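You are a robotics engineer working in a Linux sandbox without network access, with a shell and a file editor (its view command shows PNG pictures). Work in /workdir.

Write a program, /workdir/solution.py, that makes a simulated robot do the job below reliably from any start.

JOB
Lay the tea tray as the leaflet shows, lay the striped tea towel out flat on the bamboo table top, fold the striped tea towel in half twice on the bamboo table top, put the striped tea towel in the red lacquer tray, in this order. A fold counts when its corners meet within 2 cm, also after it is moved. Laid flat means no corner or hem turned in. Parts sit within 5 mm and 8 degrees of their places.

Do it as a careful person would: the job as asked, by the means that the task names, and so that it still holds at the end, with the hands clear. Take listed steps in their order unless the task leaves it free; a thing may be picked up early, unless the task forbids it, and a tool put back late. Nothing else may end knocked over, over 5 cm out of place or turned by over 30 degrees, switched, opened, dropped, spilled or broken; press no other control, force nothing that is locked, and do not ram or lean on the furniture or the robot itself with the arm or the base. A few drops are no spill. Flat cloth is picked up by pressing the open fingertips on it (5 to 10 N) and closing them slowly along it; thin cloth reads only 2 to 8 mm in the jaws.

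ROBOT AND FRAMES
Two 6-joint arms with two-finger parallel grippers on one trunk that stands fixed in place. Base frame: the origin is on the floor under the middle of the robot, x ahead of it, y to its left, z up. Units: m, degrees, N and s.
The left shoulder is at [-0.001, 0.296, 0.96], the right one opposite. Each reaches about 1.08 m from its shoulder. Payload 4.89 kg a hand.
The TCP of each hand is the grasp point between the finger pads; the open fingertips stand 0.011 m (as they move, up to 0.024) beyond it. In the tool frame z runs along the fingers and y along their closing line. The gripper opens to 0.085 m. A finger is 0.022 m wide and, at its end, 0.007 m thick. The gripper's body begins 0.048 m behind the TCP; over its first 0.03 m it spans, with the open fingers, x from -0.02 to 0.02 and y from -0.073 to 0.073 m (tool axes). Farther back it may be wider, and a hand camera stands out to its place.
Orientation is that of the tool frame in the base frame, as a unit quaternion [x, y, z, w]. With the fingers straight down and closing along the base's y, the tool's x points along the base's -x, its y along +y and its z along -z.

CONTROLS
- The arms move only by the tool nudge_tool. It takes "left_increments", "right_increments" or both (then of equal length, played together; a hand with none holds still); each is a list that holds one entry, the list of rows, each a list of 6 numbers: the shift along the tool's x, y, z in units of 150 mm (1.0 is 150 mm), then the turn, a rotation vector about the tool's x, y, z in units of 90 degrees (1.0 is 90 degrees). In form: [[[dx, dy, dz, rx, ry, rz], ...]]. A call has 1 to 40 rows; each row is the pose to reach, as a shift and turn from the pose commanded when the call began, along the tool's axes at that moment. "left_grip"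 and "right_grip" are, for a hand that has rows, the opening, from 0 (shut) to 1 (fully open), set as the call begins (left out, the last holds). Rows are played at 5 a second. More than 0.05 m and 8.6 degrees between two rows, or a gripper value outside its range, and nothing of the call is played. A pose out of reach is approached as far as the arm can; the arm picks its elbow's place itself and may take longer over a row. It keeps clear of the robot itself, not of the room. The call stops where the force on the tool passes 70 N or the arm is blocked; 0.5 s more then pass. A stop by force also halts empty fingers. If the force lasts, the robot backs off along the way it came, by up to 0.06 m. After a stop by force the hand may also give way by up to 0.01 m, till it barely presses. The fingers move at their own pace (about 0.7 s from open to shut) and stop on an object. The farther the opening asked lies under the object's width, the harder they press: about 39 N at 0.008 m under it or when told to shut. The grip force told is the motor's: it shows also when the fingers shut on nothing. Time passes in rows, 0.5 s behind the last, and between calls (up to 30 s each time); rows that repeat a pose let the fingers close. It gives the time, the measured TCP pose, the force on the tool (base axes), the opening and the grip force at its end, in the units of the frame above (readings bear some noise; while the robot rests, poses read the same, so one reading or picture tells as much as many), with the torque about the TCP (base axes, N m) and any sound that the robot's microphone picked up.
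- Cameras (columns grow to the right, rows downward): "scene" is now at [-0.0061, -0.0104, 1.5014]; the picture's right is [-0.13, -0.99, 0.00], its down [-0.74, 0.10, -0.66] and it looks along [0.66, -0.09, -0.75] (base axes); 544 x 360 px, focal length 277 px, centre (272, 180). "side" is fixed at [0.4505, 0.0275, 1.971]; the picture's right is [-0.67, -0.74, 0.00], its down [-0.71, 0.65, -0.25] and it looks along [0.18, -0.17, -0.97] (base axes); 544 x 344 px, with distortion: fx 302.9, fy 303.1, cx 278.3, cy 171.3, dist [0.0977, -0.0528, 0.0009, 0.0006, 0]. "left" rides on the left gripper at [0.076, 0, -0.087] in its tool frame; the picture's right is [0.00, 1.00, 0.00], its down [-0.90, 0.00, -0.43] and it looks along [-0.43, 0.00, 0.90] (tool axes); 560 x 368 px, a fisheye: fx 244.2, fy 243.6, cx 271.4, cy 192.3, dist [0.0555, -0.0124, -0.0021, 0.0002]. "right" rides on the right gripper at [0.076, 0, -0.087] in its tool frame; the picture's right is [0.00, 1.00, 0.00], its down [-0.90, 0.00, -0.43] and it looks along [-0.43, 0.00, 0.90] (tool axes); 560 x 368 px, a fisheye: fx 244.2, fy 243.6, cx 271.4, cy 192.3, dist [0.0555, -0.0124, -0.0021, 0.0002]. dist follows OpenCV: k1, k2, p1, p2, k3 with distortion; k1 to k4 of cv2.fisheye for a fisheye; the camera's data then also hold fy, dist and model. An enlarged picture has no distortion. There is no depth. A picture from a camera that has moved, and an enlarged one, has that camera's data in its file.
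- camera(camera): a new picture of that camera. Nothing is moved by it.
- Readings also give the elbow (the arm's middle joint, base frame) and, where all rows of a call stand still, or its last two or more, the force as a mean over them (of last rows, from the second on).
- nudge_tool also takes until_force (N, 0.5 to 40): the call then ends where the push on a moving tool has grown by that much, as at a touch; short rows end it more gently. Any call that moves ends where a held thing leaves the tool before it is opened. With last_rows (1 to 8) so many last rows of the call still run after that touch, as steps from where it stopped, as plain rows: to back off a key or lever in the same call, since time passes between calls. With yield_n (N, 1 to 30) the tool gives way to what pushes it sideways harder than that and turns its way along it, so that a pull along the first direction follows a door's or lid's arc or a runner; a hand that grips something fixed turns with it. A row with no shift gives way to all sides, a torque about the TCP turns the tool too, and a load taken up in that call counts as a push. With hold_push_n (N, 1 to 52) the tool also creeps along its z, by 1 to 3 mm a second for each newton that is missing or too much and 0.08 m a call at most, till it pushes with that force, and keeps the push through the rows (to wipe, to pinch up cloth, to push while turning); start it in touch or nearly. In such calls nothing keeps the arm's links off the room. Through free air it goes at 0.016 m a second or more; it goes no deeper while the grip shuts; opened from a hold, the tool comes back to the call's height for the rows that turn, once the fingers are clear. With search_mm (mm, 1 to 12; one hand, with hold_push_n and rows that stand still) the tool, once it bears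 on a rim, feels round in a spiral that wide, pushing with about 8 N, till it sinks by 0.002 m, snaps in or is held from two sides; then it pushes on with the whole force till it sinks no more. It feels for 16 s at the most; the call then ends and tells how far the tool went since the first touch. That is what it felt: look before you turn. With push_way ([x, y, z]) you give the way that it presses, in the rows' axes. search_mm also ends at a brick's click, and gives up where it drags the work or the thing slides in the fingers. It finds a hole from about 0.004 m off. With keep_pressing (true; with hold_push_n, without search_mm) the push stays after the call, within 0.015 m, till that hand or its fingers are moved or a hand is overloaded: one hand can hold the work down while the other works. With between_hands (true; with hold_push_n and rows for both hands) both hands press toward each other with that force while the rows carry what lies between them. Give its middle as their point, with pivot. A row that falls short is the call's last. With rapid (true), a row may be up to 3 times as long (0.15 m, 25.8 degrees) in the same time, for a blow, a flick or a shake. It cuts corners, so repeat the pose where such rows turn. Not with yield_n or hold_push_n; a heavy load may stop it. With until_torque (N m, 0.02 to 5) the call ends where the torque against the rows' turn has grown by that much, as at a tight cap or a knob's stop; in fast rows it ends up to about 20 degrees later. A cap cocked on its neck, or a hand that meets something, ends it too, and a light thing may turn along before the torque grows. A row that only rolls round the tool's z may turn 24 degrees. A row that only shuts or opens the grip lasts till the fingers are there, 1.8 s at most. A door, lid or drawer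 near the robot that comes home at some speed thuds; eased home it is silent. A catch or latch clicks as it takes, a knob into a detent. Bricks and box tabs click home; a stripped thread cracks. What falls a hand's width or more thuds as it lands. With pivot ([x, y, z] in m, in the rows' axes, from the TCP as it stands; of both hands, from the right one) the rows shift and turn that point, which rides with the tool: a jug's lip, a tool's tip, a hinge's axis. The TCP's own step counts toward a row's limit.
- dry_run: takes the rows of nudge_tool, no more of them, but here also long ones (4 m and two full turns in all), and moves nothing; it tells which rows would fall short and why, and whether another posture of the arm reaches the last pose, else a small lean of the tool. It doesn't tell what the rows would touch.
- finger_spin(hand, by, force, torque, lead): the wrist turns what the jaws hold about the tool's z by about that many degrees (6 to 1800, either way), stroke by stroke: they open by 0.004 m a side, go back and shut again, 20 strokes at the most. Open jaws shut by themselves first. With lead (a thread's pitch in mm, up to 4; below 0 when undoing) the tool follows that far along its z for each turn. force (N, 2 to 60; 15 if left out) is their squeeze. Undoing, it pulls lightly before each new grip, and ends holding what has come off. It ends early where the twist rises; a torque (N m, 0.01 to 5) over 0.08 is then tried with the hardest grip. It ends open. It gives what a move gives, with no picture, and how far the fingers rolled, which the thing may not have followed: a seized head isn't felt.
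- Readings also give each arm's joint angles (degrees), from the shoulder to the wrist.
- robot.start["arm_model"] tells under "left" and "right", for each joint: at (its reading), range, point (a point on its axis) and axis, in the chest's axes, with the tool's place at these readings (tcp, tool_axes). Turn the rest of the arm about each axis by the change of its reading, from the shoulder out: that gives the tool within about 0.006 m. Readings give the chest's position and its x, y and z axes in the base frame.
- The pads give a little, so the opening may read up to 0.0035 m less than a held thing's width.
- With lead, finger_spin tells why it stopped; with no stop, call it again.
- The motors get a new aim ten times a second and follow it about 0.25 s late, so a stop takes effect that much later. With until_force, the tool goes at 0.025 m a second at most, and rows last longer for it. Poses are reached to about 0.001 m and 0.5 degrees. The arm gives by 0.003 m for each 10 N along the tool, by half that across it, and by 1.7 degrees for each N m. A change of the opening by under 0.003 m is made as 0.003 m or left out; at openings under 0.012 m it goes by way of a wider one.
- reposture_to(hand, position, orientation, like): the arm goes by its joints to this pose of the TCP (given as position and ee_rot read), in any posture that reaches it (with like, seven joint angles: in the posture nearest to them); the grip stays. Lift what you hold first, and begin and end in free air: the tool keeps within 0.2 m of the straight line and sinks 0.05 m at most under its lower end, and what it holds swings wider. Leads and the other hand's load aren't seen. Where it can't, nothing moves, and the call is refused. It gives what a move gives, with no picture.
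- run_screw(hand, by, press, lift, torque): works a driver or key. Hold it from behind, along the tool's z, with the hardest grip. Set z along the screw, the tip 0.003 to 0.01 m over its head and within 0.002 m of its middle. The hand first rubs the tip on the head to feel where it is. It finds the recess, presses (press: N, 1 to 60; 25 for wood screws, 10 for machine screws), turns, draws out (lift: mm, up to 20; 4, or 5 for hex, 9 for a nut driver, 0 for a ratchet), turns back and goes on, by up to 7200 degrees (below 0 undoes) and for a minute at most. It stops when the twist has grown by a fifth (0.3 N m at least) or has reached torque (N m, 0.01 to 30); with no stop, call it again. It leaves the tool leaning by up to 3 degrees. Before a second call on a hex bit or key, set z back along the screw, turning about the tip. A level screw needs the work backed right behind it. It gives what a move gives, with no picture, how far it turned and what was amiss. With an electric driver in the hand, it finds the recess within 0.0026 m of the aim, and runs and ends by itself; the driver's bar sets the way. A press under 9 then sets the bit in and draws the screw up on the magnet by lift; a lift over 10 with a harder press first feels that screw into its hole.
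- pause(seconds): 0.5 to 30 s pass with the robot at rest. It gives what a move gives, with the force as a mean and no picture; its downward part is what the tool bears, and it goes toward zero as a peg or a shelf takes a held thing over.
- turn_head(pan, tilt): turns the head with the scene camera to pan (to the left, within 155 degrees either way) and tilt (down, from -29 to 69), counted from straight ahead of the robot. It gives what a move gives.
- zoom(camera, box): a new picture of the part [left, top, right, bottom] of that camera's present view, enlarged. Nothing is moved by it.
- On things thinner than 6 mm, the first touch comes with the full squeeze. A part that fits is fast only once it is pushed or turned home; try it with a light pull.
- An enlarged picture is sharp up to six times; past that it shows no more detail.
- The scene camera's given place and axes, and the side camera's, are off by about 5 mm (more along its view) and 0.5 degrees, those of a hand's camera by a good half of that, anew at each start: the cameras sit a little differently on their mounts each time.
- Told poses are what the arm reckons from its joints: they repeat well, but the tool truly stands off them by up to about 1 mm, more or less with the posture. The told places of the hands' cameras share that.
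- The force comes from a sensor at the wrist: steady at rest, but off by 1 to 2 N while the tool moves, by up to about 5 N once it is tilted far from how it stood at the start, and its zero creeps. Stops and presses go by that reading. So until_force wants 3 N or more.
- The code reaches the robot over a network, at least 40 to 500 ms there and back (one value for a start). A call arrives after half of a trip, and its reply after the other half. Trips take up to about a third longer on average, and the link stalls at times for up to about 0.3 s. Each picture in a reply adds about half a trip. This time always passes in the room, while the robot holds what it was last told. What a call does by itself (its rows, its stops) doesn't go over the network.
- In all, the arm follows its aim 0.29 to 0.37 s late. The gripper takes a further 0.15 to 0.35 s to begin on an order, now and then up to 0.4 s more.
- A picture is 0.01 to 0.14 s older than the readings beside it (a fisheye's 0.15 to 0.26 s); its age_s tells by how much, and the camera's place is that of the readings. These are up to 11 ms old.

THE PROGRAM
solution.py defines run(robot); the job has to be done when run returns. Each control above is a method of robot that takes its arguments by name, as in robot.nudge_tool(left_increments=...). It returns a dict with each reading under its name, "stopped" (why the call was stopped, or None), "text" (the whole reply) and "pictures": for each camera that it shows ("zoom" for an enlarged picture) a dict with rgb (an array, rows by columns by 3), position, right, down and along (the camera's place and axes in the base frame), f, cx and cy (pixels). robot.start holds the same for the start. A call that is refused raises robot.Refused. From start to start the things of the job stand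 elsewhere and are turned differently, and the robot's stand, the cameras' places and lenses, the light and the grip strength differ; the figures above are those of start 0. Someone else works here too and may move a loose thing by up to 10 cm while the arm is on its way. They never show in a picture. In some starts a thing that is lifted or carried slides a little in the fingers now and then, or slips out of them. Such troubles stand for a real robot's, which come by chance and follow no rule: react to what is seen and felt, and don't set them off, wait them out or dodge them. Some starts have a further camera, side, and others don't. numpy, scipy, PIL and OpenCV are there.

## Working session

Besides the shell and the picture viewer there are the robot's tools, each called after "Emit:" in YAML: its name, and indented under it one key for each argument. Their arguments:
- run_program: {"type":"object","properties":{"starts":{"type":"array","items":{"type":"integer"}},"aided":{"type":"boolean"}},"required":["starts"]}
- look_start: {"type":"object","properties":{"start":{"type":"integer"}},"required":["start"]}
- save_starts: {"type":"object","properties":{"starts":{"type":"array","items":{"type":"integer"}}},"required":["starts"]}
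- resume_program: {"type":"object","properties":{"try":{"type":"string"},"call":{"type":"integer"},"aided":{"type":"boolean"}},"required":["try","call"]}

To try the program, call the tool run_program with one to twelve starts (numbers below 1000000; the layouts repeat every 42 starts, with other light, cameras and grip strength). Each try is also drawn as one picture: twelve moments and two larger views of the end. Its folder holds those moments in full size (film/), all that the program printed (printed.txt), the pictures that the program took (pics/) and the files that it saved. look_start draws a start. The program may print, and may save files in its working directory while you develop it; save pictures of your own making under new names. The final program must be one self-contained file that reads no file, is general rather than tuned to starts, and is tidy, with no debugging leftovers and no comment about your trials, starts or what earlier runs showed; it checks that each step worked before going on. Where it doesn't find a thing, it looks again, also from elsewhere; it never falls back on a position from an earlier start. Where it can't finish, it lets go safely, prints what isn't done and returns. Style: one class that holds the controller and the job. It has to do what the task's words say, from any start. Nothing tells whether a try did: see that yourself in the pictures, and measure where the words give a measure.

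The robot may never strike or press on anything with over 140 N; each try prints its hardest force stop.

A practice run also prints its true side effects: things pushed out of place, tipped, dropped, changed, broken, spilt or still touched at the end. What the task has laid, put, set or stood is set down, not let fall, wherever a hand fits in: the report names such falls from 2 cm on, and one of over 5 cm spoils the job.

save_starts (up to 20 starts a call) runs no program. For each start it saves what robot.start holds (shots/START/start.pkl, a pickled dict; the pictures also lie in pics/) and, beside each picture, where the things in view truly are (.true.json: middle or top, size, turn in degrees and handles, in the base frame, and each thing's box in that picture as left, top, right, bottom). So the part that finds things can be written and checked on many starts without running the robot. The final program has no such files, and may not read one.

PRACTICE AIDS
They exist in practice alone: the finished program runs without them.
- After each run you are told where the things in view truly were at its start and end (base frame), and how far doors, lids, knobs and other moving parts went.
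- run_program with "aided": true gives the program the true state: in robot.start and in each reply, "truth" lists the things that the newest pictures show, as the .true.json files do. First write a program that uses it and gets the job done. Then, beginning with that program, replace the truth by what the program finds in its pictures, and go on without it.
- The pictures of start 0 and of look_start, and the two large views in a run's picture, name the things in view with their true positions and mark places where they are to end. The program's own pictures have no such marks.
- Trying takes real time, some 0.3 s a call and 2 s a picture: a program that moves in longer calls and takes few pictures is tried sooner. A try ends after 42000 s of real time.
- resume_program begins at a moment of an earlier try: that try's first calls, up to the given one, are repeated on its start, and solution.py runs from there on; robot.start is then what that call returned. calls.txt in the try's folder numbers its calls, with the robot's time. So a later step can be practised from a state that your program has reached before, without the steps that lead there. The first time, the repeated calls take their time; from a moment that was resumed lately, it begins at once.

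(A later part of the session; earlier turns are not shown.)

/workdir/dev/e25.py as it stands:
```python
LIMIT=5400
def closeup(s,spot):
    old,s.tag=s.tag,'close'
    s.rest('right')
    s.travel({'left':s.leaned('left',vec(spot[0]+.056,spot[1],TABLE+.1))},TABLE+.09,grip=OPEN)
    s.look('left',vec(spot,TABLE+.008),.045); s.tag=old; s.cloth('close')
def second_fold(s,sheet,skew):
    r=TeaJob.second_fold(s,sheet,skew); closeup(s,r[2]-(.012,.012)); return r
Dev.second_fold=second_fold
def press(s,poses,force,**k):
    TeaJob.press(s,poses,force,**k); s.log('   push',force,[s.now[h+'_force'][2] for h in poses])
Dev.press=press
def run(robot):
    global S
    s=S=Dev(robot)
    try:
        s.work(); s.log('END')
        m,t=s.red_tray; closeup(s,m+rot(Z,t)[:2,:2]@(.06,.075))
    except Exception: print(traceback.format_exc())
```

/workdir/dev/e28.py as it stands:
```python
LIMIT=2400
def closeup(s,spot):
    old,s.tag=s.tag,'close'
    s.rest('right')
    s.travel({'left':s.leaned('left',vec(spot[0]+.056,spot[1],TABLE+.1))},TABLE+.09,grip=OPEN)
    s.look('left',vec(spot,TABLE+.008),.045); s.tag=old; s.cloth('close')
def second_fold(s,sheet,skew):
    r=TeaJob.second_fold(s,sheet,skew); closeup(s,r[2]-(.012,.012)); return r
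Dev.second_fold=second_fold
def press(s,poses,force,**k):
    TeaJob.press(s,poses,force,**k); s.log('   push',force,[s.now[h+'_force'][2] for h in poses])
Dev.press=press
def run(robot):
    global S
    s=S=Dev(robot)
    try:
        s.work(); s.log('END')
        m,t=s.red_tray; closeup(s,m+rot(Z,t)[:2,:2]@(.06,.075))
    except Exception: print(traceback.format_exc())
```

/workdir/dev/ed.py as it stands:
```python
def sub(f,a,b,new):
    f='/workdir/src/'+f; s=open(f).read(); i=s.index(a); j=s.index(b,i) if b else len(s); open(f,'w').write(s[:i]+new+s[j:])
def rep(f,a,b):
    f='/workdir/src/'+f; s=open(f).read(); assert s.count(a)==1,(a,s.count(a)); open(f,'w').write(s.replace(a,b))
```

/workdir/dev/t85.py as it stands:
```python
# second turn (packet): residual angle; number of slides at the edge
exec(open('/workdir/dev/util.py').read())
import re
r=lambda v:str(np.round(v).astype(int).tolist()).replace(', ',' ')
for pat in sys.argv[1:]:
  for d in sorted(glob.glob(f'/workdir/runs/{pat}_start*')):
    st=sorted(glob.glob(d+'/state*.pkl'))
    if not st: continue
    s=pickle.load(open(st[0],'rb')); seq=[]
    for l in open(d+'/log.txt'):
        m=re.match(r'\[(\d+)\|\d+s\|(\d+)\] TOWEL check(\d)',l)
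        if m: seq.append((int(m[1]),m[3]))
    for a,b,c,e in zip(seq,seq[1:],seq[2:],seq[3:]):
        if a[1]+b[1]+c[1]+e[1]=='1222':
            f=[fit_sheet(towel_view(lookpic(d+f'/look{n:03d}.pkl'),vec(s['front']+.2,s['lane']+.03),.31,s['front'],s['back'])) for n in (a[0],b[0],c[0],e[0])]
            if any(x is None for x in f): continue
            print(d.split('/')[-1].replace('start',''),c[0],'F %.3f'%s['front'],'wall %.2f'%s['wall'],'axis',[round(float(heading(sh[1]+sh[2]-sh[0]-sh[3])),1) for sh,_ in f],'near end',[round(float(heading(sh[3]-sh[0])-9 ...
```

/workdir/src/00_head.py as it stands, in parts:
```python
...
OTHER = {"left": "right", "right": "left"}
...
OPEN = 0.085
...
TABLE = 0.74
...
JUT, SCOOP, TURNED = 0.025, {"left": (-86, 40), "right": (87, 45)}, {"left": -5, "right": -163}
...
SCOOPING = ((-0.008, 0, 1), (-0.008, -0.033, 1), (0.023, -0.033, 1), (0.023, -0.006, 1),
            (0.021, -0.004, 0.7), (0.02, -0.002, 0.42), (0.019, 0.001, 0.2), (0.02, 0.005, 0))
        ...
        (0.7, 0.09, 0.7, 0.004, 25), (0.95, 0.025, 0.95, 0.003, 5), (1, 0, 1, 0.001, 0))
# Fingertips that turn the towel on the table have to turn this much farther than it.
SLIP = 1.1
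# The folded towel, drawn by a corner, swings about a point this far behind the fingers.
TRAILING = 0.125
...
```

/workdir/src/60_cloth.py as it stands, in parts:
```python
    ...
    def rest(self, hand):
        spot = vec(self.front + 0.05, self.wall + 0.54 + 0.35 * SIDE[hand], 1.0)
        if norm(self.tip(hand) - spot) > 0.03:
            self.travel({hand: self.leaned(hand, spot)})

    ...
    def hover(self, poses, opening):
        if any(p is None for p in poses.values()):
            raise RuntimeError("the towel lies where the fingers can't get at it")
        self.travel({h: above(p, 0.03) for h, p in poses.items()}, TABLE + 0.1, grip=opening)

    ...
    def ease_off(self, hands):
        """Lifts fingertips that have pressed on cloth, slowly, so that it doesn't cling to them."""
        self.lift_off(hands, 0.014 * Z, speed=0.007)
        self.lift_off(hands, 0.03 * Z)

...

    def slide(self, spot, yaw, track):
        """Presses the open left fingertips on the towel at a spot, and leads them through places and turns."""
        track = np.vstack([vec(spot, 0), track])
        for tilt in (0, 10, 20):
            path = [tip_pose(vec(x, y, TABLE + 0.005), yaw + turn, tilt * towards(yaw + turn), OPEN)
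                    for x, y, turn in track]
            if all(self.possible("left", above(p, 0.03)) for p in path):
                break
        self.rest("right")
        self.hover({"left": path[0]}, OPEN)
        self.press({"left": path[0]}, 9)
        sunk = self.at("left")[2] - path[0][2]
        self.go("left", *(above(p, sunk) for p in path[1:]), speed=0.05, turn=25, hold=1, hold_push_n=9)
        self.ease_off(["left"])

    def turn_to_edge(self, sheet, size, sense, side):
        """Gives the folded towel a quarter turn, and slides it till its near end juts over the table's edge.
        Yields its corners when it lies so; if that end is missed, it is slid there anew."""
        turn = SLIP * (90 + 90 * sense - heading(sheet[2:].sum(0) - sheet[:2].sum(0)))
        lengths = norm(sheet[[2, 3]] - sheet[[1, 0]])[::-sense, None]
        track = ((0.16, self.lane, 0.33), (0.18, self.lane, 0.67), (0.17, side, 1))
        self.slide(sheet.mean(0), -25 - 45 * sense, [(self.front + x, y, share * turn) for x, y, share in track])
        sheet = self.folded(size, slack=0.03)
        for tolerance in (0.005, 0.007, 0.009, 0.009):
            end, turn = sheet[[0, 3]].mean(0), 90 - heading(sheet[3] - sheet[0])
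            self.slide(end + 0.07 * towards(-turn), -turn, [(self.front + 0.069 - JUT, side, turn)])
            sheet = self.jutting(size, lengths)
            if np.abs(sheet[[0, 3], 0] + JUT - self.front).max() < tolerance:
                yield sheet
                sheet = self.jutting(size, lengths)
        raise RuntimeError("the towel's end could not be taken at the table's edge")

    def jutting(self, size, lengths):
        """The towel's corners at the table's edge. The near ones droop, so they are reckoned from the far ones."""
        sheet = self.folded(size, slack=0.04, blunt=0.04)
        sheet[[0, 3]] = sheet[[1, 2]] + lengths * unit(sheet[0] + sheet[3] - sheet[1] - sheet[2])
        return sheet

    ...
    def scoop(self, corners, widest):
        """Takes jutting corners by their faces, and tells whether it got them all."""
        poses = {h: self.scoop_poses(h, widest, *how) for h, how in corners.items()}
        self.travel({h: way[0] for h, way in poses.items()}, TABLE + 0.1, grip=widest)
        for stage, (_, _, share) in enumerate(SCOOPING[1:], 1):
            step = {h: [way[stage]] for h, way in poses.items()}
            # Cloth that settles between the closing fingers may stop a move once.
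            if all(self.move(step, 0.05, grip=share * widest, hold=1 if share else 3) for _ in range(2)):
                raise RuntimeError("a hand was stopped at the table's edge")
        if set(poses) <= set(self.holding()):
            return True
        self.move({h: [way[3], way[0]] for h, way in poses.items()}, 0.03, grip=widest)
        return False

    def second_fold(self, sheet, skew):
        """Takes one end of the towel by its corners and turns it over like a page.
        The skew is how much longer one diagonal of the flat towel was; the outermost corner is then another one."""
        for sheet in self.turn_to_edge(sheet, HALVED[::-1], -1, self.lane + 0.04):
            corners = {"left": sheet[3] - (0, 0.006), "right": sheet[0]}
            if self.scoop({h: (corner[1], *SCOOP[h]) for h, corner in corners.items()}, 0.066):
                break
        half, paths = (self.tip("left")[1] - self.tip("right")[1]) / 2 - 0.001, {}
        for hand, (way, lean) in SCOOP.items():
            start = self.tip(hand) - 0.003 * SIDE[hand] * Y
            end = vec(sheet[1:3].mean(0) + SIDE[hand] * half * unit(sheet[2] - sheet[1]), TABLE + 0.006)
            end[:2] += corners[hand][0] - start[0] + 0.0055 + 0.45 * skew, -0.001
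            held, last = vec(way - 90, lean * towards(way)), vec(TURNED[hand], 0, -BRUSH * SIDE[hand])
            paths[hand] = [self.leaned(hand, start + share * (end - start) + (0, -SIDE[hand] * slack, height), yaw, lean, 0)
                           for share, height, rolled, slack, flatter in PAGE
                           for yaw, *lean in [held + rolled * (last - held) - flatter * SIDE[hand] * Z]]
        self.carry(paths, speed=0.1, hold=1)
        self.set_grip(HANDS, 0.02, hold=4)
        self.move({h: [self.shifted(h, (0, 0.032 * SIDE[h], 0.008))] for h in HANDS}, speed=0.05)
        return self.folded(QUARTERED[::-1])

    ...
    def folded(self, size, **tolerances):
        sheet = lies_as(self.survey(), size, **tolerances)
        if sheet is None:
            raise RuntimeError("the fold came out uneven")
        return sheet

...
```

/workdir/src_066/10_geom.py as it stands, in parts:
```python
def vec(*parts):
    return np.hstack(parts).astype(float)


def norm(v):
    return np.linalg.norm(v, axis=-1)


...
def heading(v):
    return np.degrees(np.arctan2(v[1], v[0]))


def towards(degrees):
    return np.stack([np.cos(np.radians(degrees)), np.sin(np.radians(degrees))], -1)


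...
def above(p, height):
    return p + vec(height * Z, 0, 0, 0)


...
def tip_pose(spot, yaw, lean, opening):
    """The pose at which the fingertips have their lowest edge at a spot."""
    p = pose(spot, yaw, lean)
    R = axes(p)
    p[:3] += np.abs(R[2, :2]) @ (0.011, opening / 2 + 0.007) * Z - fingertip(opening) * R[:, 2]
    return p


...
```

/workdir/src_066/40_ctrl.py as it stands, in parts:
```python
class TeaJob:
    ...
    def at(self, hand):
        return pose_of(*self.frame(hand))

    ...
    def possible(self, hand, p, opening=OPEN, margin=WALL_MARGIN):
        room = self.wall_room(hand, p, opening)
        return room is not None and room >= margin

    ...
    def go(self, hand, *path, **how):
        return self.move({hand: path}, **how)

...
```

```bash
cd /workdir; cp -r src src_067; cd dev; cat > p_tmp.py <<'EOF'
from ed import *
f='60_cloth.py'
sub(f,'    def slide(self','    def jutting','''    def slide(self, spot, yaw, track):
        """Presses open fingertips on the towel at a spot, and leads them through places and turns.
        They hold it best when they stand upright."""
        track = np.vstack([vec(spot, 0), track])
        for hand, tilt in (("left", 0), ("right", 0), ("left", 10), ("left", 20)):
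            path = [tip_pose(vec(x, y, TABLE + 0.005), yaw + turn, tilt * towards(yaw + turn), OPEN)
                    for x, y, turn in track]
            if all(self.possible(hand, above(p, 0.03)) for p in path):
                break
        self.rest(OTHER[hand])
        self.hover({hand: path[0]}, OPEN)
        self.press({hand: path[0]}, 9)
        sunk = self.at(hand)[2] - path[0][2]
        self.go(hand, *(above(p, sunk) for p in path[1:]), speed=0.05, turn=25, hold=1, hold_push_n=9)
        self.ease_off([hand])

    def turn_to_edge(self, sheet, size, sense, side):
        """Gives the folded towel a quarter turn, and slides it till its near end juts over the table's edge.
        Yields its corners when it lies so; if that end is missed, it is slid there anew."""
        turn = 90 + 92 * sense - heading(sheet[2:].sum(0) - sheet[:2].sum(0))
        lengths = norm(sheet[[2, 3]] - sheet[[1, 0]])[::-sense, None]
        track = ((0.16, self.lane, 0.33), (0.18, self.lane, 0.67), (0.17, side, 1))
        self.slide(sheet.mean(0), -25 - 45 * sense, [(self.front + x, y, share * turn) for x, y, share in track])
        sheet = self.folded(size, slack=0.03)
        for tolerance in (0.005, 0.007, 0.01, 0.013):
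            end, turn = sheet[[0, 3]].mean(0), 90 - heading(sheet[2] - sheet[1])
            self.slide(end + 0.07 * towards(-turn), -turn, [(self.front + 0.069 - JUT, side, turn)])
            sheet = self.jutting(size, lengths)
            if np.abs(sheet[[0, 3], 0] + JUT - self.front).max() < tolerance:
                yield sheet
                sheet = self.jutting(size, lengths)
        raise RuntimeError("the towel's end could not be taken at the table's edge")

''')
rep('00_head.py','''# Fingertips that turn the towel on the table have to turn this much farther than it.
SLIP = 1.1
''','')
rep(f,'''        """Takes jutting corners by their faces, and tells whether it got them all."""
''','''        """Takes jutting corners by their faces, and tells whether it got them all.
        One hand shuts before the other, which might else draw the cloth out of it."""
''')
rep(f,'''        for stage, (_, _, share) in enumerate(SCOOPING[1:], 1):
            step = {h: [way[stage]] for h, way in poses.items()}
''','''        for hands, stage in [(poses, k) for k in range(1, 6)] + [([h], k) for h in poses for k in (6, 7)]:
            step, share = {h: [poses[h][stage]] for h in hands}, SCOOPING[stage][2]
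''')
rep(f,'0.0055 + 0.45 * skew, -0.001','0.0035 + 0.45 * skew, 0.0005')
EOF
python3 p_tmp.py; python3 t32.py | cut -c1-420; cd ..; sh dev/mk.sh dev/e25.py; python3 dev/t40.py 29 | tail -1 | cut -c1-200; sh dev/mk.sh dev/e28.py; grep -n "def travel" -A32 src/50_tea.py
```

```text
((0.335, -0.585, (0.15, 0.765), 0), None, set(), {('room', 'right', 'second_fold', 'scoop'): (0.004), ('room', 'left', 'second_fold', 'scoop'): (0.002), ('room', 'left', 'put_in_tray', 'scoop'): (0.012), ('room', 'left', 'put_in_tray', 'settle_in_tray'): (0.014)}, [[-56, -29, -20]])
((0.535, -0.69, (0.3, 0.76), -19), None, set(), {('room', 'right', 'second_fold', 'scoop'): (0.002), ('room', 'left', 'second_fold', 'scoop'): (0.002), ('room', 'left', 'put_in_tray', 'carry'): (0.0), ('room', 'left', 'put_in_tray', 'slip_off'): (0.0), ('room', 'left', 'put_in_tray', 'settle_in_tray'): (0.003)}, [[-61, -7, -25]])
((0.335, -0.69, (0.23, 0.76), -24), None, set(), {('room', 'right', 'second_fold', 'scoop'): (0.004), ('room', 'left', 'second_fold', 'scoop'): (0.002), ('room', 'left', 'put_in_tray', 'carry'): (0.005), ('room', 'left', 'put_in_tray', 'slip_off'): (0.002), ('room', 'left', 'put_in_tray', 'settle_in_tray'): (0.014)}, [[-66, -32, -14]])
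((0.535, -0.585, (0.15, 0.79), -5), None, set(), {('room', 'right', 'second_fold', 'scoop'): (0.002), ('room', 'left', 'second_fold', 'scoop'): (0.002), ('room', 'left', 'put_in_tray', 'settle_in_tray'): (0.014)}, [[-47, -26, -24]])
((0.38, -0.585, (0.31, 0.8), 18), None, set(), {('room', 'right', 'second_fold', 'scoop'): (0.002), ('room', 'left', 'second_fold', 'scoop'): (0.002), ('room', 'left', 'put_in_tray', 'scoop'): (0.015), ('room', 'left', 'put_in_tray', 'carry'): (0.0), ('room', 'left', 'put_in_tray', 'slip_off'): (0.001)}, [[-36, -20, -28]])
((0.38, -0.64, (0.14, 0.75), 2), None, set(), {('room', 'right', 'second_fold', 'scoop'): (0.002), ('room', 'left', 'second_fold', 'scoop'): (0.002), ('room', 'left', 'put_in_tray', 'scoop'): (0.012), ('room', 'left', 'put_in_tray', 'settle_in_tray'): (0.014)}, [[-54, -28, -20]])
((0.485, -0.64, (0.3, 0.76), -3), None, set(), {('room', 'right', 'second_fold', 'scoop'): (0.002), ('room', 'left', 'second_fold', 'scoop'): (0.002), ('room', 'left', 'put_in_tray', 'carry'): (0.0), ('room', 'left', 'put_in_tray', 'slip_off'): (0.0), ('room', 'left', 'put_in_tray', 'settle_in_tray'): (0.0)}, [[-46, -25, -25]])
((0.535, -0.635, (0.3, 0.8), 18), None, set(), {('room', 'right', 'second_fold', 'scoop'): (0.002), ('room', 'left', 'second_fold', 'scoop'): (0.002)}, [[-27, -16, -31]])
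[113|0s|11] put_towel_down [] -> None
25:    def travel(self, targets, height=TRAVEL, **how):
26-        stopped = self.move({h: self.route(h, p, height) for h, p in targets.items()}, hold=1, **how)
27-        if stopped:
28-            raise RuntimeError(f"a hand was stopped on its way ({stopped})")
29-
30-    def find_workplace(self):
31-        """Finds the table's edges, the leaflet and the tea tray, and how the right camera sits."""
32-        self.travel({"left": LEFT_REST, "right": pose((0.6, -0.3, 1.1))})
33-        for attempt, (x, y) in enumerate(((0.6, -0.3), (0.5, -0.3), (0.7, -0.3), (0.55, -0.2), (0.6, -0.35), (0.45, -0.25))):
34-            self.travel({"right": self.leaned("right", vec(x, y, 1.1))})
35-            rough = find_table(self.look("right"))
36-            if None in rough:
37-                continue
38-            self.front, self.wall = rough
39-            pic = self.overview(attempt)
40-            tray = find_tea_tray(pic)
41-            fitted = tray is not None and fit_mount([self.view_tray(tray, yaw) for yaw in (-75, 0, 75)], tray)
42-            if not fitted:
43-                continue
44-            pic = remounted(pic, fitted[0])
45-            edges = find_table(pic)
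46-            if None not in edges and np.abs(np.subtract(edges, rough)).max() < 0.02:
47-                (self.mount["right"], self.tray), (self.front, self.wall) = fitted, edges
48-                self.back = find_leaflet(pic, self.tray[0] + TRAY_HALF[1])
49-                return
50-        raise RuntimeError("the table's edges and the tea tray were not found")
51-
52-    def view_tray(self, tray, yaw):
53-        spot = on_tray(tray, (0.015, 0), TRAY_TOP)[0]
54-        self.travel({"right": self.leaned("right", spot + vec(0.03 * towards(yaw), 0.15), yaw)}, grip=OPEN)
55-        return self.look("right", spot, 0.12)
56-
57-    def overview(self, attempt=0):
```

```bash
cd /workdir; tail -5 solution.py; grep -c "One hand shuts" solution.py
```

```text
    s=S=Dev(robot)
    try:
        s.work(); s.log('END')
        m,t=s.red_tray; closeup(s,m+rot(Z,t)[:2,:2]@(.06,.075))
    except Exception: print(traceback.format_exc())
1
```

Emit:
run_program:
  starts: [337,339,341,342,343,344,345,348,349,351,358,361]
  aided: true

```text
start 337: the program ran to its end; ended at 1108 s after 473 calls; force stops 0; side effects: none; picture: runs/068_start337/film.png
truly, at the start (base frame, m): clay teapot middle [0.612, -0.509, 0.767], turned -91.0 degrees; teapot lid middle [0.52, -0.518, 0.754], turned 174.0 degrees; small tea cup middle [0.673, -0.272, 0.756], turned -68.0 degrees; small tea cup middle [0.524, -0.298, 0.756], turned -47.0 degrees; small tea cup middle [0.536, -0.39, 0.756], turned 178.0 degrees; striped tea towel middle [0.709, -0.121, 0.761], its own corners [[0.694, -0.012, 0.741], [0.674, -0.132, 0.741], [0.745, -0.236, 0.741], [0.816, -0.028, 0.752]], 24% lying open; bamboo table top top [0.784, -0.12, 0.74], turned -90.0 degrees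; towel tray top [0.742, 0.211, 0.744], turned -95.0 degrees; red lacquer tray middle [0.742, 0.211, 0.749], turned -95.0 degrees; tea tray middle [0.734, -0.435, 0.751], turned -90.0 degrees
truly, at the end (base frame, m): clay teapot middle [0.734, -0.495, 0.785], turned -90.0 degrees; teapot lid middle [0.733, -0.495, 0.82], turned 175.0 degrees; small tea cup middle [0.759, -0.389, 0.774], turned -68.0 degrees; small tea cup middle [0.7, -0.357, 0.774], turned -47.0 degrees; small tea cup middle [0.7, -0.419, 0.774], turned 178.0 degrees; striped tea towel middle [0.748, 0.209, 0.749], its own corners [[0.828, 0.286, 0.746], [0.821, 0.285, 0.745], [0.817, 0.293, 0.759], [0.816, 0.294, 0.746]], 26% lying open; bamboo table top top [0.784, -0.12, 0.74], turned -90.0 degrees; towel tray top [0.742, 0.211, 0.744], turned -95.0 degrees; red lacquer tray middle [0.742, 0.211, 0.749], turned -95.0 degrees; tea tray middle [0.734, -0.435, 0.751], turned -90.0 degrees

start 339: the program ran to its end; ended at 882 s after 385 calls; force stops 0; side effects: none; picture: runs/068_start339/film.png
truly, at the start (base frame, m): clay teapot middle [0.504, -0.56, 0.767], turned -89.0 degrees; teapot lid middle [0.438, -0.346, 0.754], turned 131.0 degrees; small tea cup middle [0.512, -0.445, 0.756], turned 67.0 degrees; small tea cup middle [0.432, -0.44, 0.756], turned -9.0 degrees; small tea cup middle [0.501, -0.226, 0.756], turned 33.0 degrees; striped tea towel middle [0.705, -0.121, 0.763], its own corners [[0.72, -0.003, 0.741], [0.67, -0.123, 0.741], [0.677, -0.247, 0.741], [0.837, -0.104, 0.741]], 26% lying open; bamboo table top top [0.734, -0.17, 0.74], turned -90.0 degrees; towel tray top [0.545, 0.129, 0.744], turned -88.0 degrees; red lacquer tray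 middle [0.545, 0.129, 0.749], turned -88.0 degrees; tea tray middle [0.684, -0.485, 0.751], turned -90.0 degrees
truly, at the end (base frame, m): clay teapot middle [0.685, -0.544, 0.785], turned -90.0 degrees; teapot lid middle [0.684, -0.544, 0.82], turned 131.0 degrees; small tea cup middle [0.71, -0.437, 0.774], turned 67.0 degrees; small tea cup middle [0.65, -0.467, 0.774], turned -9.0 degrees; small tea cup middle [0.652, -0.406, 0.774], turned 40.0 degrees; striped tea towel middle [0.488, -0.232, 0.747], its own corners [[0.427, -0.329, 0.749], [0.606, -0.193, 0.749], [0.444, -0.011, 0.765], [0.635, -0.269, 0.743]], 40% lying open; bamboo table top top [0.734, -0.17, 0.74], turned -90.0 degrees; towel tray top [0.545, 0.129, 0.744], turned -88.0 degrees; red lacquer tray middle [0.545, 0.129, 0.749], turned -88.0 degrees

start 341: the program ran to its end; ended at 596 s after 274 calls; force stops 0; side effects: none; picture: runs/068_start341/film.png
truly, at the start (base frame, m): clay teapot middle [0.679, -0.547, 0.767], turned 61.0 degrees; teapot lid middle [0.572, -0.613, 0.754], turned 145.0 degrees; small tea cup middle [0.552, -0.524, 0.756], turned 69.0 degrees; small tea cup middle [0.609, -0.358, 0.756], turned 66.0 degrees; small tea cup middle [0.712, -0.301, 0.756], turned 77.0 degrees; striped tea towel middle [0.787, -0.189, 0.76], its own corners [[0.755, -0.068, 0.741], [0.753, -0.191, 0.741], [0.815, -0.295, 0.741], [0.907, -0.181, 0.741]], 24% lying open; bamboo table top top [0.884, -0.22, 0.74], turned -90.0 degrees; towel tray top [0.781, 0.077, 0.744], turned -109.0 degrees; tea tray middle [0.834, -0.535, 0.751], turned -90.0 degrees; red lacquer tray middle [0.781, 0.077, 0.749], turned -109.0 degrees
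truly, at the end (base frame, m): clay teapot middle [0.834, -0.594, 0.785], turned -90.0 degrees; teapot lid middle [0.833, -0.594, 0.82], turned 144.0 degrees; small tea cup middle [0.8, -0.517, 0.774], turned 69.0 degrees; small tea cup middle [0.801, -0.455, 0.774], turned 66.0 degrees; small tea cup middle [0.859, -0.487, 0.774], turned 78.0 degrees; striped tea towel middle [0.786, 0.08, 0.748], its own corners [[0.879, 0.134, 0.748], [0.862, 0.125, 0.75], [0.877, 0.139, 0.759], [0.878, 0.141, 0.755]], 27% lying open; bamboo table top top [0.884, -0.22, 0.74], turned -90.0 degrees; towel tray top [0.781, 0.077, 0.744], turned -109.0 degrees; red lacquer tray middle [0.781, 0.077, 0.749], turned -109.0 degrees; tea tray middle [0.834, -0.535, 0.751], turned -90.0 degrees

start 342: the program ran to its end; ended at 1073 s after 432 calls; force stops 0; side effects: none; picture: runs/068_start342/film.png
truly, at the start (base frame, m): clay teapot middle [0.687, -0.609, 0.767], turned 62.0 degrees; teapot lid middle [0.559, -0.62, 0.754], turned -34.0 degrees; small tea cup middle [0.581, -0.49, 0.756], turned -111.0 degrees; small tea cup middle [0.666, -0.449, 0.756], turned 121.0 degrees; small tea cup middle [0.772, -0.358, 0.756], turned 86.0 degrees; striped tea towel middle [0.81, -0.229, 0.762], its own corners [[0.774, -0.117, 0.741], [0.774, -0.245, 0.741], [0.854, -0.331, 0.741], [0.926, -0.161, 0.751]], 25% lying open; bamboo table top top [0.884, -0.22, 0.74], turned -90.0 degrees; towel tray top [0.725, 0.075, 0.744], turned -86.0 degrees; red lacquer tray middle [0.725, 0.075, 0.749], turned -86.0 degrees
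truly, at the end (base frame, m): clay teapot middle [0.834, -0.596, 0.785], turned -91.0 degrees; teapot lid middle [0.833, -0.597, 0.82], turned -33.0 degrees; small tea cup middle [0.799, -0.455, 0.774], turned -111.0 degrees; small tea cup middle [0.799, -0.519, 0.774], turned 120.0 degrees; small tea cup middle [0.859, -0.487, 0.774], turned 84.0 degrees; striped tea towel middle [0.727, 0.074, 0.749], its own corners [[0.791, 0.161, 0.745], [0.787, 0.163, 0.749], [0.785, 0.169, 0.751], [0.778, 0.168, 0.751]], 26% lying open; bamboo table top top [0.884, -0.22, 0.74], turned -90.0 degrees; towel tray top [0.725, 0.075, 0.744], turned -86.0 degrees; red lacquer tray middle [0.725, 0.075, 0.749], turned -86.0 degrees; tea tray middle [0.834, -0.535, 0.751], turned -90.0 degrees

start 343: the program ran to its end; ended at 709 s after 287 calls; force stops 0; side effects: none; picture: runs/068_start343/film.png
truly, at the start (base frame, m): clay teapot middle [0.611, -0.482, 0.767], turned -93.0 degrees; teapot lid middle [0.523, -0.516, 0.754], turned 176.0 degrees; small tea cup middle [0.523, -0.408, 0.756], turned 121.0 degrees; small tea cup middle [0.594, -0.199, 0.756], turned -47.0 degrees; small tea cup middle [0.571, -0.313, 0.756], turned -130.0 degrees; striped tea towel middle [0.741, -0.169, 0.759], its own corners [[0.749, -0.056, 0.741], [0.702, -0.162, 0.741], [0.732, -0.285, 0.741], [0.846, -0.081, 0.741]], 27% lying open; bamboo table top top [0.784, -0.12, 0.74], turned -90.0 degrees; towel tray top [0.665, 0.193, 0.744], turned -81.0 degrees; red lacquer tray middle [0.665, 0.193, 0.749], turned -81.0 degrees; tea tray middle [0.734, -0.435, 0.751], turned -90.0 degrees
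truly, at the end (base frame, m): clay teapot middle [0.734, -0.496, 0.785], turned -90.0 degrees; teapot lid middle [0.735, -0.496, 0.82], turned 176.0 degrees; small tea cup middle [0.7, -0.419, 0.774], turned 120.0 degrees; small tea cup middle [0.701, -0.357, 0.774], turned -48.0 degrees; small tea cup middle [0.76, -0.389, 0.774], turned -131.0 degrees; striped tea towel middle [0.676, 0.195, 0.748], its own corners [[0.722, 0.296, 0.751], [0.722, 0.298, 0.749], [0.724, 0.29, 0.747], [0.72, 0.288, 0.745]], 27% lying open; bamboo table top top [0.784, -0.12, 0.74], turned -90.0 degrees; towel tray top [0.665, 0.193, 0.744], turned -81.0 degrees; red lacquer tray middle [0.665, 0.193, 0.749], turned -81.0 degrees; tea tray middle [0.734, -0.435, 0.751], turned -90.0 degrees

start 344: the program ran to its end; ended at 1017 s after 410 calls; force stops 0; side effects: none; picture: runs/068_start344/film.png
truly, at the start (base frame, m): clay teapot middle [0.593, -0.569, 0.767], turned -103.0 degrees; teapot lid middle [0.478, -0.639, 0.754], turned 170.0 degrees; small tea cup middle [0.502, -0.568, 0.756], turned -91.0 degrees; small tea cup middle [0.572, -0.383, 0.756], turned -13.0 degrees; small tea cup middle [0.5, -0.295, 0.756], turned -27.0 degrees; striped tea towel middle [0.749, -0.217, 0.761], its own corners [[0.777, -0.1, 0.741], [0.714, -0.203, 0.741], [0.746, -0.324, 0.741], [0.808, -0.193, 0.769]], 22% lying open; bamboo table top top [0.784, -0.22, 0.74], turned -90.0 degrees; towel tray top [0.585, 0.105, 0.744], turned -95.0 degrees; red lacquer tray middle [0.585, 0.105, 0.749], turned -95.0 degrees
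truly, at the end (base frame, m): clay teapot middle [0.734, -0.595, 0.785], turned -90.0 degrees; teapot lid middle [0.733, -0.596, 0.82], turned 169.0 degrees; small tea cup middle [0.701, -0.517, 0.774], turned -92.0 degrees; small tea cup middle [0.759, -0.487, 0.774], turned -13.0 degrees; small tea cup middle [0.7, -0.454, 0.774], turned -28.0 degrees; striped tea towel middle [0.542, -0.271, 0.747], its own corners [[0.575, -0.165, 0.741], [0.491, -0.478, 0.755], [0.683, -0.308, 0.741], [0.503, -0.057, 0.742]], 48% lying open; bamboo table top top [0.784, -0.22, 0.74], turned -90.0 degrees; towel tray top [0.585, 0.105, 0.744], turned -95.0 degrees; red lacquer tray middle [0.585, 0.105, 0.749], turned -95.0 degrees

start 345: the program ran to its end; ended at 791 s after 317 calls; force stops 0; side effects: none; picture: runs/068_start345/film.png
truly, at the start (base frame, m): clay teapot middle [0.602, -0.446, 0.767], turned -84.0 degrees; teapot lid middle [0.516, -0.447, 0.754], turned -68.0 degrees; small tea cup middle [0.49, -0.363, 0.756], turned -81.0 degrees; small tea cup middle [0.643, -0.216, 0.756], turned 89.0 degrees; small tea cup middle [0.526, -0.222, 0.756], turned -35.0 degrees; striped tea towel middle [0.667, -0.065, 0.761], its own corners [[0.662, 0.048, 0.741], [0.632, -0.071, 0.741], [0.688, -0.179, 0.741], [0.764, 0.014, 0.774]], 23% lying open; bamboo table top top [0.784, -0.12, 0.74], turned -90.0 degrees; towel tray top [0.696, 0.197, 0.744], turned -98.0 degrees; red lacquer tray middle [0.696, 0.197, 0.749], turned -98.0 degrees; tea tray middle [0.734, -0.435, 0.751], turned -90.0 degrees
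truly, at the end (base frame, m): clay teapot middle [0.734, -0.496, 0.785], turned -90.0 degrees; teapot lid middle [0.733, -0.495, 0.82], turned -67.0 degrees; small tea cup middle [0.699, -0.419, 0.774], turned -81.0 degrees; small tea cup middle [0.758, -0.387, 0.774], turned 82.0 degrees; small tea cup middle [0.699, -0.354, 0.774], turned -35.0 degrees; striped tea towel middle [0.697, 0.197, 0.748], its own corners [[0.783, 0.263, 0.745], [0.78, 0.267, 0.746], [0.774, 0.273, 0.747], [0.768, 0.275, 0.749]], 27% lying open; bamboo table top top [0.784, -0.12, 0.74], turned -90.0 degrees; towel tray top [0.696, 0.197, 0.744], turned -98.0 degrees; red lacquer tray middle [0.696, 0.197, 0.749], turned -98.0 degrees; tea tray middle [0.734, -0.435, 0.751], turned -90.0 degrees

start 348: the program ran to its end; ended at 665 s after 286 calls; force stops 0; side effects: none; picture: runs/068_start348/film.png
truly, at the start (base frame, m): clay teapot middle [0.595, -0.522, 0.767], turned -85.0 degrees; teapot lid middle [0.5, -0.485, 0.754], turned 109.0 degrees; small tea cup middle [0.499, -0.274, 0.756], turned -19.0 degrees; small tea cup middle [0.484, -0.382, 0.756], turned 6.0 degrees; small tea cup middle [0.602, -0.37, 0.756], turned -97.0 degrees; striped tea towel middle [0.748, -0.158, 0.758], its own corners [[0.764, -0.031, 0.741], [0.705, -0.145, 0.742], [0.754, -0.277, 0.741], [0.803, -0.103, 0.754]], 24% lying open; bamboo table top top [0.784, -0.12, 0.74], turned -90.0 degrees; towel tray top [0.649, 0.164, 0.744], turned -88.0 degrees; red lacquer tray middle [0.649, 0.164, 0.749], turned -88.0 degrees; tea tray middle [0.734, -0.435, 0.751], turned -90.0 degrees
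truly, at the end (base frame, m): clay teapot middle [0.733, -0.494, 0.785], turned -90.0 degrees; teapot lid middle [0.731, -0.493, 0.82], turned 108.0 degrees; small tea cup middle [0.701, -0.356, 0.774], turned -19.0 degrees; small tea cup middle [0.7, -0.418, 0.774], turned 6.0 degrees; small tea cup middle [0.759, -0.387, 0.774], turned -98.0 degrees; striped tea towel middle [0.649, 0.17, 0.748], its own corners [[0.717, 0.253, 0.745], [0.712, 0.254, 0.746], [0.714, 0.259, 0.748], [0.708, 0.259, 0.753]], 26% lying open; bamboo table top top [0.784, -0.12, 0.74], turned -90.0 degrees; towel tray top [0.649, 0.164, 0.744], turned -88.0 degrees; red lacquer tray middle [0.649, 0.164, 0.749], turned -88.0 degrees; tea tray middle [0.734, -0.435, 0.751], turned -90.0 degrees

start 349: the program ran to its end; ended at 962 s after 422 calls; force stops 0; side effects: none; picture: runs/068_start349/film.png
truly, at the start (base frame, m): clay teapot middle [0.546, -0.538, 0.767], turned -94.0 degrees; teapot lid middle [0.448, -0.578, 0.754], turned 37.0 degrees; small tea cup middle [0.445, -0.483, 0.756], turned 44.0 degrees; small tea cup middle [0.558, -0.32, 0.756], turned -103.0 degrees; small tea cup middle [0.47, -0.365, 0.756], turned -71.0 degrees; striped tea towel middle [0.715, -0.18, 0.762], its own corners [[0.69, -0.063, 0.741], [0.679, -0.193, 0.741], [0.737, -0.295, 0.741], [0.78, -0.136, 0.782]], 22% lying open; towel tray top [0.619, 0.125, 0.744], turned -114.0 degrees; red lacquer tray middle [0.619, 0.125, 0.749], turned -114.0 degrees; tea tray middle [0.684, -0.485, 0.751], turned -90.0 degrees
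truly, at the end (base frame, m): clay teapot middle [0.684, -0.546, 0.785], turned -90.0 degrees; teapot lid middle [0.683, -0.546, 0.82], turned 37.0 degrees; small tea cup middle [0.65, -0.467, 0.774], turned 43.0 degrees; small tea cup middle [0.709, -0.438, 0.774], turned -103.0 degrees; small tea cup middle [0.652, -0.406, 0.774], turned -72.0 degrees; striped tea towel middle [0.59, -0.199, 0.741], its own corners [[0.75, -0.046, 0.745], [0.41, -0.065, 0.754], [0.429, -0.351, 0.741], [0.763, -0.325, 0.741]], 95% lying open; bamboo table top top [0.734, -0.17, 0.74], turned -90.0 degrees; towel tray top [0.619, 0.125, 0.744], turned -114.0 degrees; red lacquer tray middle [0.619, 0.125, 0.749], turned -114.0 degrees

start 351: the program ran to its end; ended at 672 s after 302 calls; force stops 0; side effects: none; picture: runs/068_start351/film.png
truly, at the start (base frame, m): clay teapot middle [0.6, -0.49, 0.767], turned -90.0 degrees; teapot lid middle [0.509, -0.261, 0.754], turned 174.0 degrees; small tea cup middle [0.521, -0.418, 0.756], turned 170.0 degrees; small tea cup middle [0.614, -0.352, 0.756], turned 161.0 degrees; small tea cup middle [0.492, -0.526, 0.756], turned 140.0 degrees; striped tea towel middle [0.689, -0.174, 0.761], its own corners [[0.697, -0.067, 0.741], [0.645, -0.171, 0.741], [0.699, -0.297, 0.741], [0.8, -0.113, 0.741]], 25% lying open; bamboo table top top [0.784, -0.12, 0.74], turned -90.0 degrees; towel tray top [0.617, 0.18, 0.744], turned -109.0 degrees; red lacquer tray middle [0.617, 0.18, 0.749], turned -109.0 degrees; tea tray middle [0.734, -0.435, 0.751], turned -90.0 degrees
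truly, at the end (base frame, m): clay teapot middle [0.735, -0.496, 0.785], turned -90.0 degrees; teapot lid middle [0.734, -0.496, 0.82], turned 174.0 degrees; small tea cup middle [0.699, -0.418, 0.774], turned 170.0 degrees; small tea cup middle [0.758, -0.388, 0.774], turned 160.0 degrees; small tea cup middle [0.702, -0.358, 0.774], turned 169.0 degrees; striped tea towel middle [0.619, 0.185, 0.748], its own corners [[0.716, 0.233, 0.745], [0.714, 0.235, 0.748], [0.716, 0.237, 0.75], [0.709, 0.24, 0.752]], 26% lying open; bamboo table top top [0.784, -0.12, 0.74], turned -90.0 degrees; towel tray top [0.617, 0.18, 0.744], turned -109.0 degrees; red lacquer tray middle [0.617, 0.18, 0.749], turned -109.0 degrees; tea tray middle [0.734, -0.435, 0.751], turned -90.0 degrees

start 358: the program ran to its end; ended at 1023 s after 432 calls; force stops 0; side effects: none; picture: runs/068_start358/film.png
truly, at the start (base frame, m): clay teapot middle [0.597, -0.502, 0.767], turned -88.0 degrees; teapot lid middle [0.599, -0.35, 0.754], turned 174.0 degrees; small tea cup middle [0.596, -0.244, 0.756], turned 74.0 degrees; small tea cup middle [0.481, -0.246, 0.756], turned -175.0 degrees; small tea cup middle [0.52, -0.314, 0.756], turned 89.0 degrees; striped tea towel middle [0.747, -0.055, 0.76], its own corners [[0.727, 0.078, 0.741], [0.71, -0.057, 0.742], [0.765, -0.17, 0.741], [0.852, -0.097, 0.759]], 24% lying open; bamboo table top top [0.784, -0.12, 0.74], turned -90.0 degrees; towel tray top [0.731, 0.19, 0.744], turned -104.0 degrees; tea tray middle [0.734, -0.435, 0.751], turned -90.0 degrees; red lacquer tray middle [0.731, 0.19, 0.749], turned -104.0 degrees
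truly, at the end (base frame, m): clay teapot middle [0.735, -0.494, 0.785], turned -90.0 degrees; teapot lid middle [0.735, -0.494, 0.82], turned 174.0 degrees; small tea cup middle [0.76, -0.387, 0.774], turned 74.0 degrees; small tea cup middle [0.7, -0.355, 0.774], turned -174.0 degrees; small tea cup middle [0.7, -0.42, 0.774], turned 88.0 degrees; striped tea towel middle [0.64, -0.133, 0.741], its own corners [[0.465, 0.015, 0.741], [0.816, 0.004, 0.741], [0.817, -0.284, 0.744], [0.462, -0.274, 0.742]], 98% lying open; bamboo table top top [0.784, -0.12, 0.74], turned -90.0 degrees; towel tray top [0.731, 0.19, 0.744], turned -104.0 degrees; red lacquer tray middle [0.731, 0.19, 0.749], turned -104.0 degrees; leaflet middle [0.959, -0.232, 0.873], turned -83.0 degrees

start 361: the program ran to its end; ended at 713 s after 279 calls; force stops 0; side effects: none; picture: runs/068_start361/film.png
truly, at the start (base frame, m): clay teapot middle [0.596, -0.448, 0.767], turned -88.0 degrees; teapot lid middle [0.491, -0.518, 0.754], turned -165.0 degrees; small tea cup middle [0.504, -0.354, 0.756], turned 172.0 degrees; small tea cup middle [0.482, -0.188, 0.756], turned 104.0 degrees; small tea cup middle [0.697, -0.261, 0.756], turned 10.0 degrees; striped tea towel middle [0.764, -0.144, 0.761], its own corners [[0.746, -0.033, 0.741], [0.727, -0.151, 0.741], [0.804, -0.243, 0.741], [0.865, -0.068, 0.763]], 23% lying open; towel tray top [0.656, 0.184, 0.744], turned -107.0 degrees; red lacquer tray middle [0.656, 0.184, 0.749], turned -107.0 degrees; tea tray middle [0.734, -0.435, 0.751], turned -90.0 degrees
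truly, at the end (base frame, m): clay teapot middle [0.733, -0.494, 0.785], turned -91.0 degrees; teapot lid middle [0.732, -0.493, 0.82], turned -166.0 degrees; small tea cup middle [0.701, -0.417, 0.774], turned 171.0 degrees; small tea cup middle [0.703, -0.357, 0.774], turned 105.0 degrees; small tea cup middle [0.76, -0.387, 0.774], turned 10.0 degrees; striped tea towel middle [0.654, 0.188, 0.748], its own corners [[0.746, 0.242, 0.745], [0.743, 0.247, 0.749], [0.747, 0.249, 0.751], [0.74, 0.25, 0.753]], 27% lying open; bamboo table top top [0.784, -0.12, 0.74], turned -90.0 degrees; towel tray top [0.656, 0.184, 0.744], turned -107.0 degrees; red lacquer tray middle [0.656, 0.184, 0.749], turned -107.0 degrees; tea tray middle [0.734, -0.435, 0.751], turned -90.0 degrees
```

```bash
cd /workdir; python3 dev/f5.py 068 | grep -v '^ *$' | cut -c1-600; python3 dev/t75.py 068 | cut -c1-250; python3 dev/t80.py 068 | cut -c1-200; python3 dev/t83.py 068;  python3 dev/t85.py 068
```

```text
337: TEA@104 D O D O F O F flat@237 s flat@248 D O F flat@304 s flat@315 O F flat@355 s flat@366 h17/10 h17/9 h21/4 q14 q14 q16/12 q18/14 TEA@470 **END@471 2869s**
339: TEA@106 D O F flat@167 s flat@178 h25/22X [194: the fold came out uneven.] p p D O F flat@268 h21/21X [284: the fold came out uneven.] p p p p D O D KeyError: 'time'
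341: TEA@110 D O F flat@171 h17/16 h17/16 h17/17 q21/21 q22/21 q22/21 q23/23 TEA@271 **END@272 1112s**
342: TEA@110 D p p p p p D O D O F flat@317 s flat@328 h15 h14 h15 q14 q14 q19/15 q16 TEA@429 **END@430 2790s**
343: TEA@92 D O flat@129 s O F flat@180 h4 h3 h4 q8 q8 q14 q11 TEA@284 **END@285 1343s**
344: TEA@92 D O D O F flat@185 s s flat@204 O F flat@244 s flat@255 h17/8 h17/9 h17/8 h17/9 h17/9 q29/18X [330: the fold came out uneven.] p p p D O D KeyError: 'time'
345: TEA@128 D O F flat@189 s flat@200 h6 h6 h6 h5 q17/16 q19/19 q19/18 q20/19 TEA@314 **END@315 1415s**
348: TEA@88 D O F flat@149 h7 h6 h6 h6 h7 h7 q11 q12 q14 q13 TEA@283 **END@284 1246s**
349: TEA@104 D O F flat@165 s O F D O F D O F flat@328 s s flat@347 D O F flat@403 s s KeyError: 'time'
351: TEA@93 D O F flat@154 s flat@165 h6 h5 h6 h6 h6 q9 q10 q14 q12 q12 TEA@299 **END@300 1234s**
358: TEA@104 D O F flat@165 s flat@176 O F flat@216 s flat@227 h13 h13 h13 h13 h13 q15X [302: the fold came out uneven.] p p D O F D O F flat@432 KeyError: 'time'
361: TEA@92 [106: the towel has left the fingers.] p D O F flat@172 h7 h7 h7 q10 q11 q12 q13 TEA@276 **END@277 1440s**
068_337 own 1 z [1 3 11 7] gap 2 2 4 1 | h [2 3 3] [4 9 14] | q14 [[2 -1 0] [6 -2 1] [-6 3 1] [-2 0 13]] | E18 [[0 -4 0] [8 -4 1] [-4 4 1] [-4 4 14]] 
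068_341 own 1 z [1 1 2 2] gap 4 3 0 3 | h [-9 13 -5] [-1 4 4] | q21 [[-11 -10 2] [5 1 0] [2 7 3] [4 3 10]] | E23 [[-12 -10 2] [5 -1 0] [4 6 7] [3 4 11]] 
068_342 own 0 z [8 10 1 1] gap 1 3 6 3 | h [1 -7 13] [2 -5 -1] | q14 [[5 -3 0] [1 -2 7] [-1 4 8] [-5 1 9]] | E16 [[6 -4 0] [2 -2 4] [0 4 6] [-7 3 6]] 
068_343 own 3 z [2 1 1 1] gap 1 3 4 4 | h [3 1 2] [-1 1 1] | q8 [[-2 -1 0] [0 -2 1] [0 5 4] [2 -3 4]] | E11 [[-2 -5 0] [2 -3 2] [0 5 4] [0 3 6]] 
068_345 own 0 z [1 1 1 1] gap 0 3 4 1 | h [0 -6 2] [1 -5 1] | q17 [[8 -2 0] [4 -2 2] [-4 3 2] [-8 0 5]] | E20 [[7 -6 0] [4 -2 1] [-2 4 2] [-8 6 4]] 
068_348 own 0 z [6 1 2 1] gap 1 3 5 0 | h [1 -6 4] [2 -5 3] | q11 [[4 -1 0] [-1 -1 2] [0 3 4] [-3 0 8]] | E13 [[4 -3 0] [-1 -2 1] [1 3 3] [-5 3 8]] 
068_351 own 0 z [4 1 1 1] gap 1 2 5 2 | h [0 -6 2] [2 -4 1] | q9 [[4 0 0] [0 0 2] [0 1 3] [-3 -1 5]] | E12 [[2 -3 0] [0 -1 3] [2 1 5] [-5 4 7]] 
068_361 own 0 z [6 1 1 1] gap 2 2 5 2 | h [0 -4 5] [0 -7 1] | q10 [[4 -2 0] [0 0 3] [0 2 5] [-4 0 7]] | E13 [[2 -5 0] [-1 0 4] [3 2 6] [-4 3 8]] 
068_337 413 own 1 shear -7 t0 [-9 23 -8] t1 [-5 18 22] span 126 ten 3.3 w 0.0029 0.0029 end [-7 3] FL-NL [-4 1] NR-FR [-4 3]
068_341 216 own 1 shear -11 t0 [-10 24 -13] t1 [-10 17 21] span 126 ten 2.4 w 0.003 0.003 end [6 10] FL-NL [-16 -11] NR-FR [-2 4]
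068_342 373 own 0 shear +8 t0 [-3 22 -11] t1 [1 18 20] span 132 ten -0.1 w 0.0023 0.0023 end [-6 5] FL-NL [4 -1] NR-FR [4 3]
068_343 227 own 3 shear -1 t0 [-9 25 -15] t1 [-7 17 21] span 127 ten 3.8 w 0.0025 0.0025 end [2 2] FL-NL [-1 1] NR-FR [-1 8]
068_344 322 own 0 shear +1 t0 [-6 22 -19] t1 [-5 17 20] span 130 ten -0.1 w 0.0024 0.0024 end [-5 2] FL-NL [5 2] NR-FR [-17 7]
068_345 257 own 0 shear +6 t0 [-7 26 -6] t1 [0 19 23] span 130 ten 0.1 w 0.0028 0.0024 end [-12 4] FL-NL [5 0] NR-FR [3 3]
068_348 226 own 0 shear +9 t0 [-10 24 -11] t1 [-6 16 20] span 129 ten 4.3 w 0.0027 0.0027 end [-3 2] FL-NL [5 0] NR-FR [3 3]
068_351 232 own 0 shear +8 t0 [-7 24 -11] t1 [-3 17 21] span 127 ten 1.1 w 0.0023 0.0023 end [-4 0] FL-NL [4 0] NR-FR [3 2]
068_358 294 own 0 shear +4 t0 [-9 25 -16] t1 [-7 19 23] span 129 ten 0.5 w 0.0032 0.0025 end [-5 12] FL-NL [3 1] NR-FR [1 2]
068_361 219 own 0 shear +9 t0 [-7 22 -9] t1 [-4 16 19] span 129 ten 4.0 w 0.0023 0.0029 end [-3 2] FL-NL [4 -1] NR-FR [4 3]
068_337 392 F 0.435 wall -0.59 clear 54 axis 1.0 short [0 0] uneven 2 centre [171 37]
068_341 195 F 0.535 wall -0.69 clear 41 axis 1.1 short [0 -1] uneven 2 centre [170 40]
068_342 352 F 0.531 wall -0.69 clear 21 axis 1.2 short [0 5] uneven 2 centre [170 38]
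068_343 206 F 0.435 wall -0.59 clear 22 axis 1.0 short [4 1] uneven 2 centre [172 38]
068_344 281 F 0.433 wall -0.69 clear 39 axis 1.7 short [9 0] uneven 3 centre [167 38]
068_345 226 F 0.435 wall -0.59 clear 45 axis 1.5 short [-3 10] uneven 1 centre [170 36]
068_348 175 F 0.435 wall -0.59 clear 14 axis 0.6 short [3 2] uneven 2 centre [168 40]
068_351 191 F 0.433 wall -0.59 clear 23 axis 0.9 short [3 3] uneven 2 centre [172 35]
068_358 253 F 0.435 wall -0.59 clear 62 axis 2.3 short [7 -1] uneven 3 centre [168 39]
068_361 198 F 0.433 wall -0.59 clear 41 axis 0.6 short [2 1] uneven 2 centre [167 38]
068_337 433 F 0.435 wall -0.59 axis [0.0, 6.3, 0.1, -0.1] near end [0.7, 7.2, 0.9, -1.5]
068_341 236 F 0.535 wall -0.69 axis [1.1, -0.7, 0.5, -0.0] near end [0.1, 1.3, -0.3, -1.8]
068_342 393 F 0.531 wall -0.69 axis [-1.4, -3.2, 1.1, 0.7] near end [0.6, -5.1, 3.4, 0.6]
068_343 247 F 0.435 wall -0.59 axis [0.9, -1.1, 1.9, 3.0] near end [0.7, 0.0, 1.4, 0.3]
068_345 277 F 0.435 wall -0.59 axis [-1.9, 3.1, 2.3, -0.9] near end [2.4, 2.6, 4.2, -0.0]
068_348 246 F 0.435 wall -0.59 axis [1.7, 4.8, 0.9, -0.0] near end [1.2, 3.8, 1.5, -0.2]
068_351 252 F 0.433 wall -0.59 axis [0.2, -1.2, 0.5, -1.1] near end [1.5, -1.8, 0.7, -0.9]
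068_361 239 F 0.433 wall -0.59 axis [-0.5, 5.6, 0.4, -1.5] near end [1.8, 4.7, 1.7, -1.5]
```

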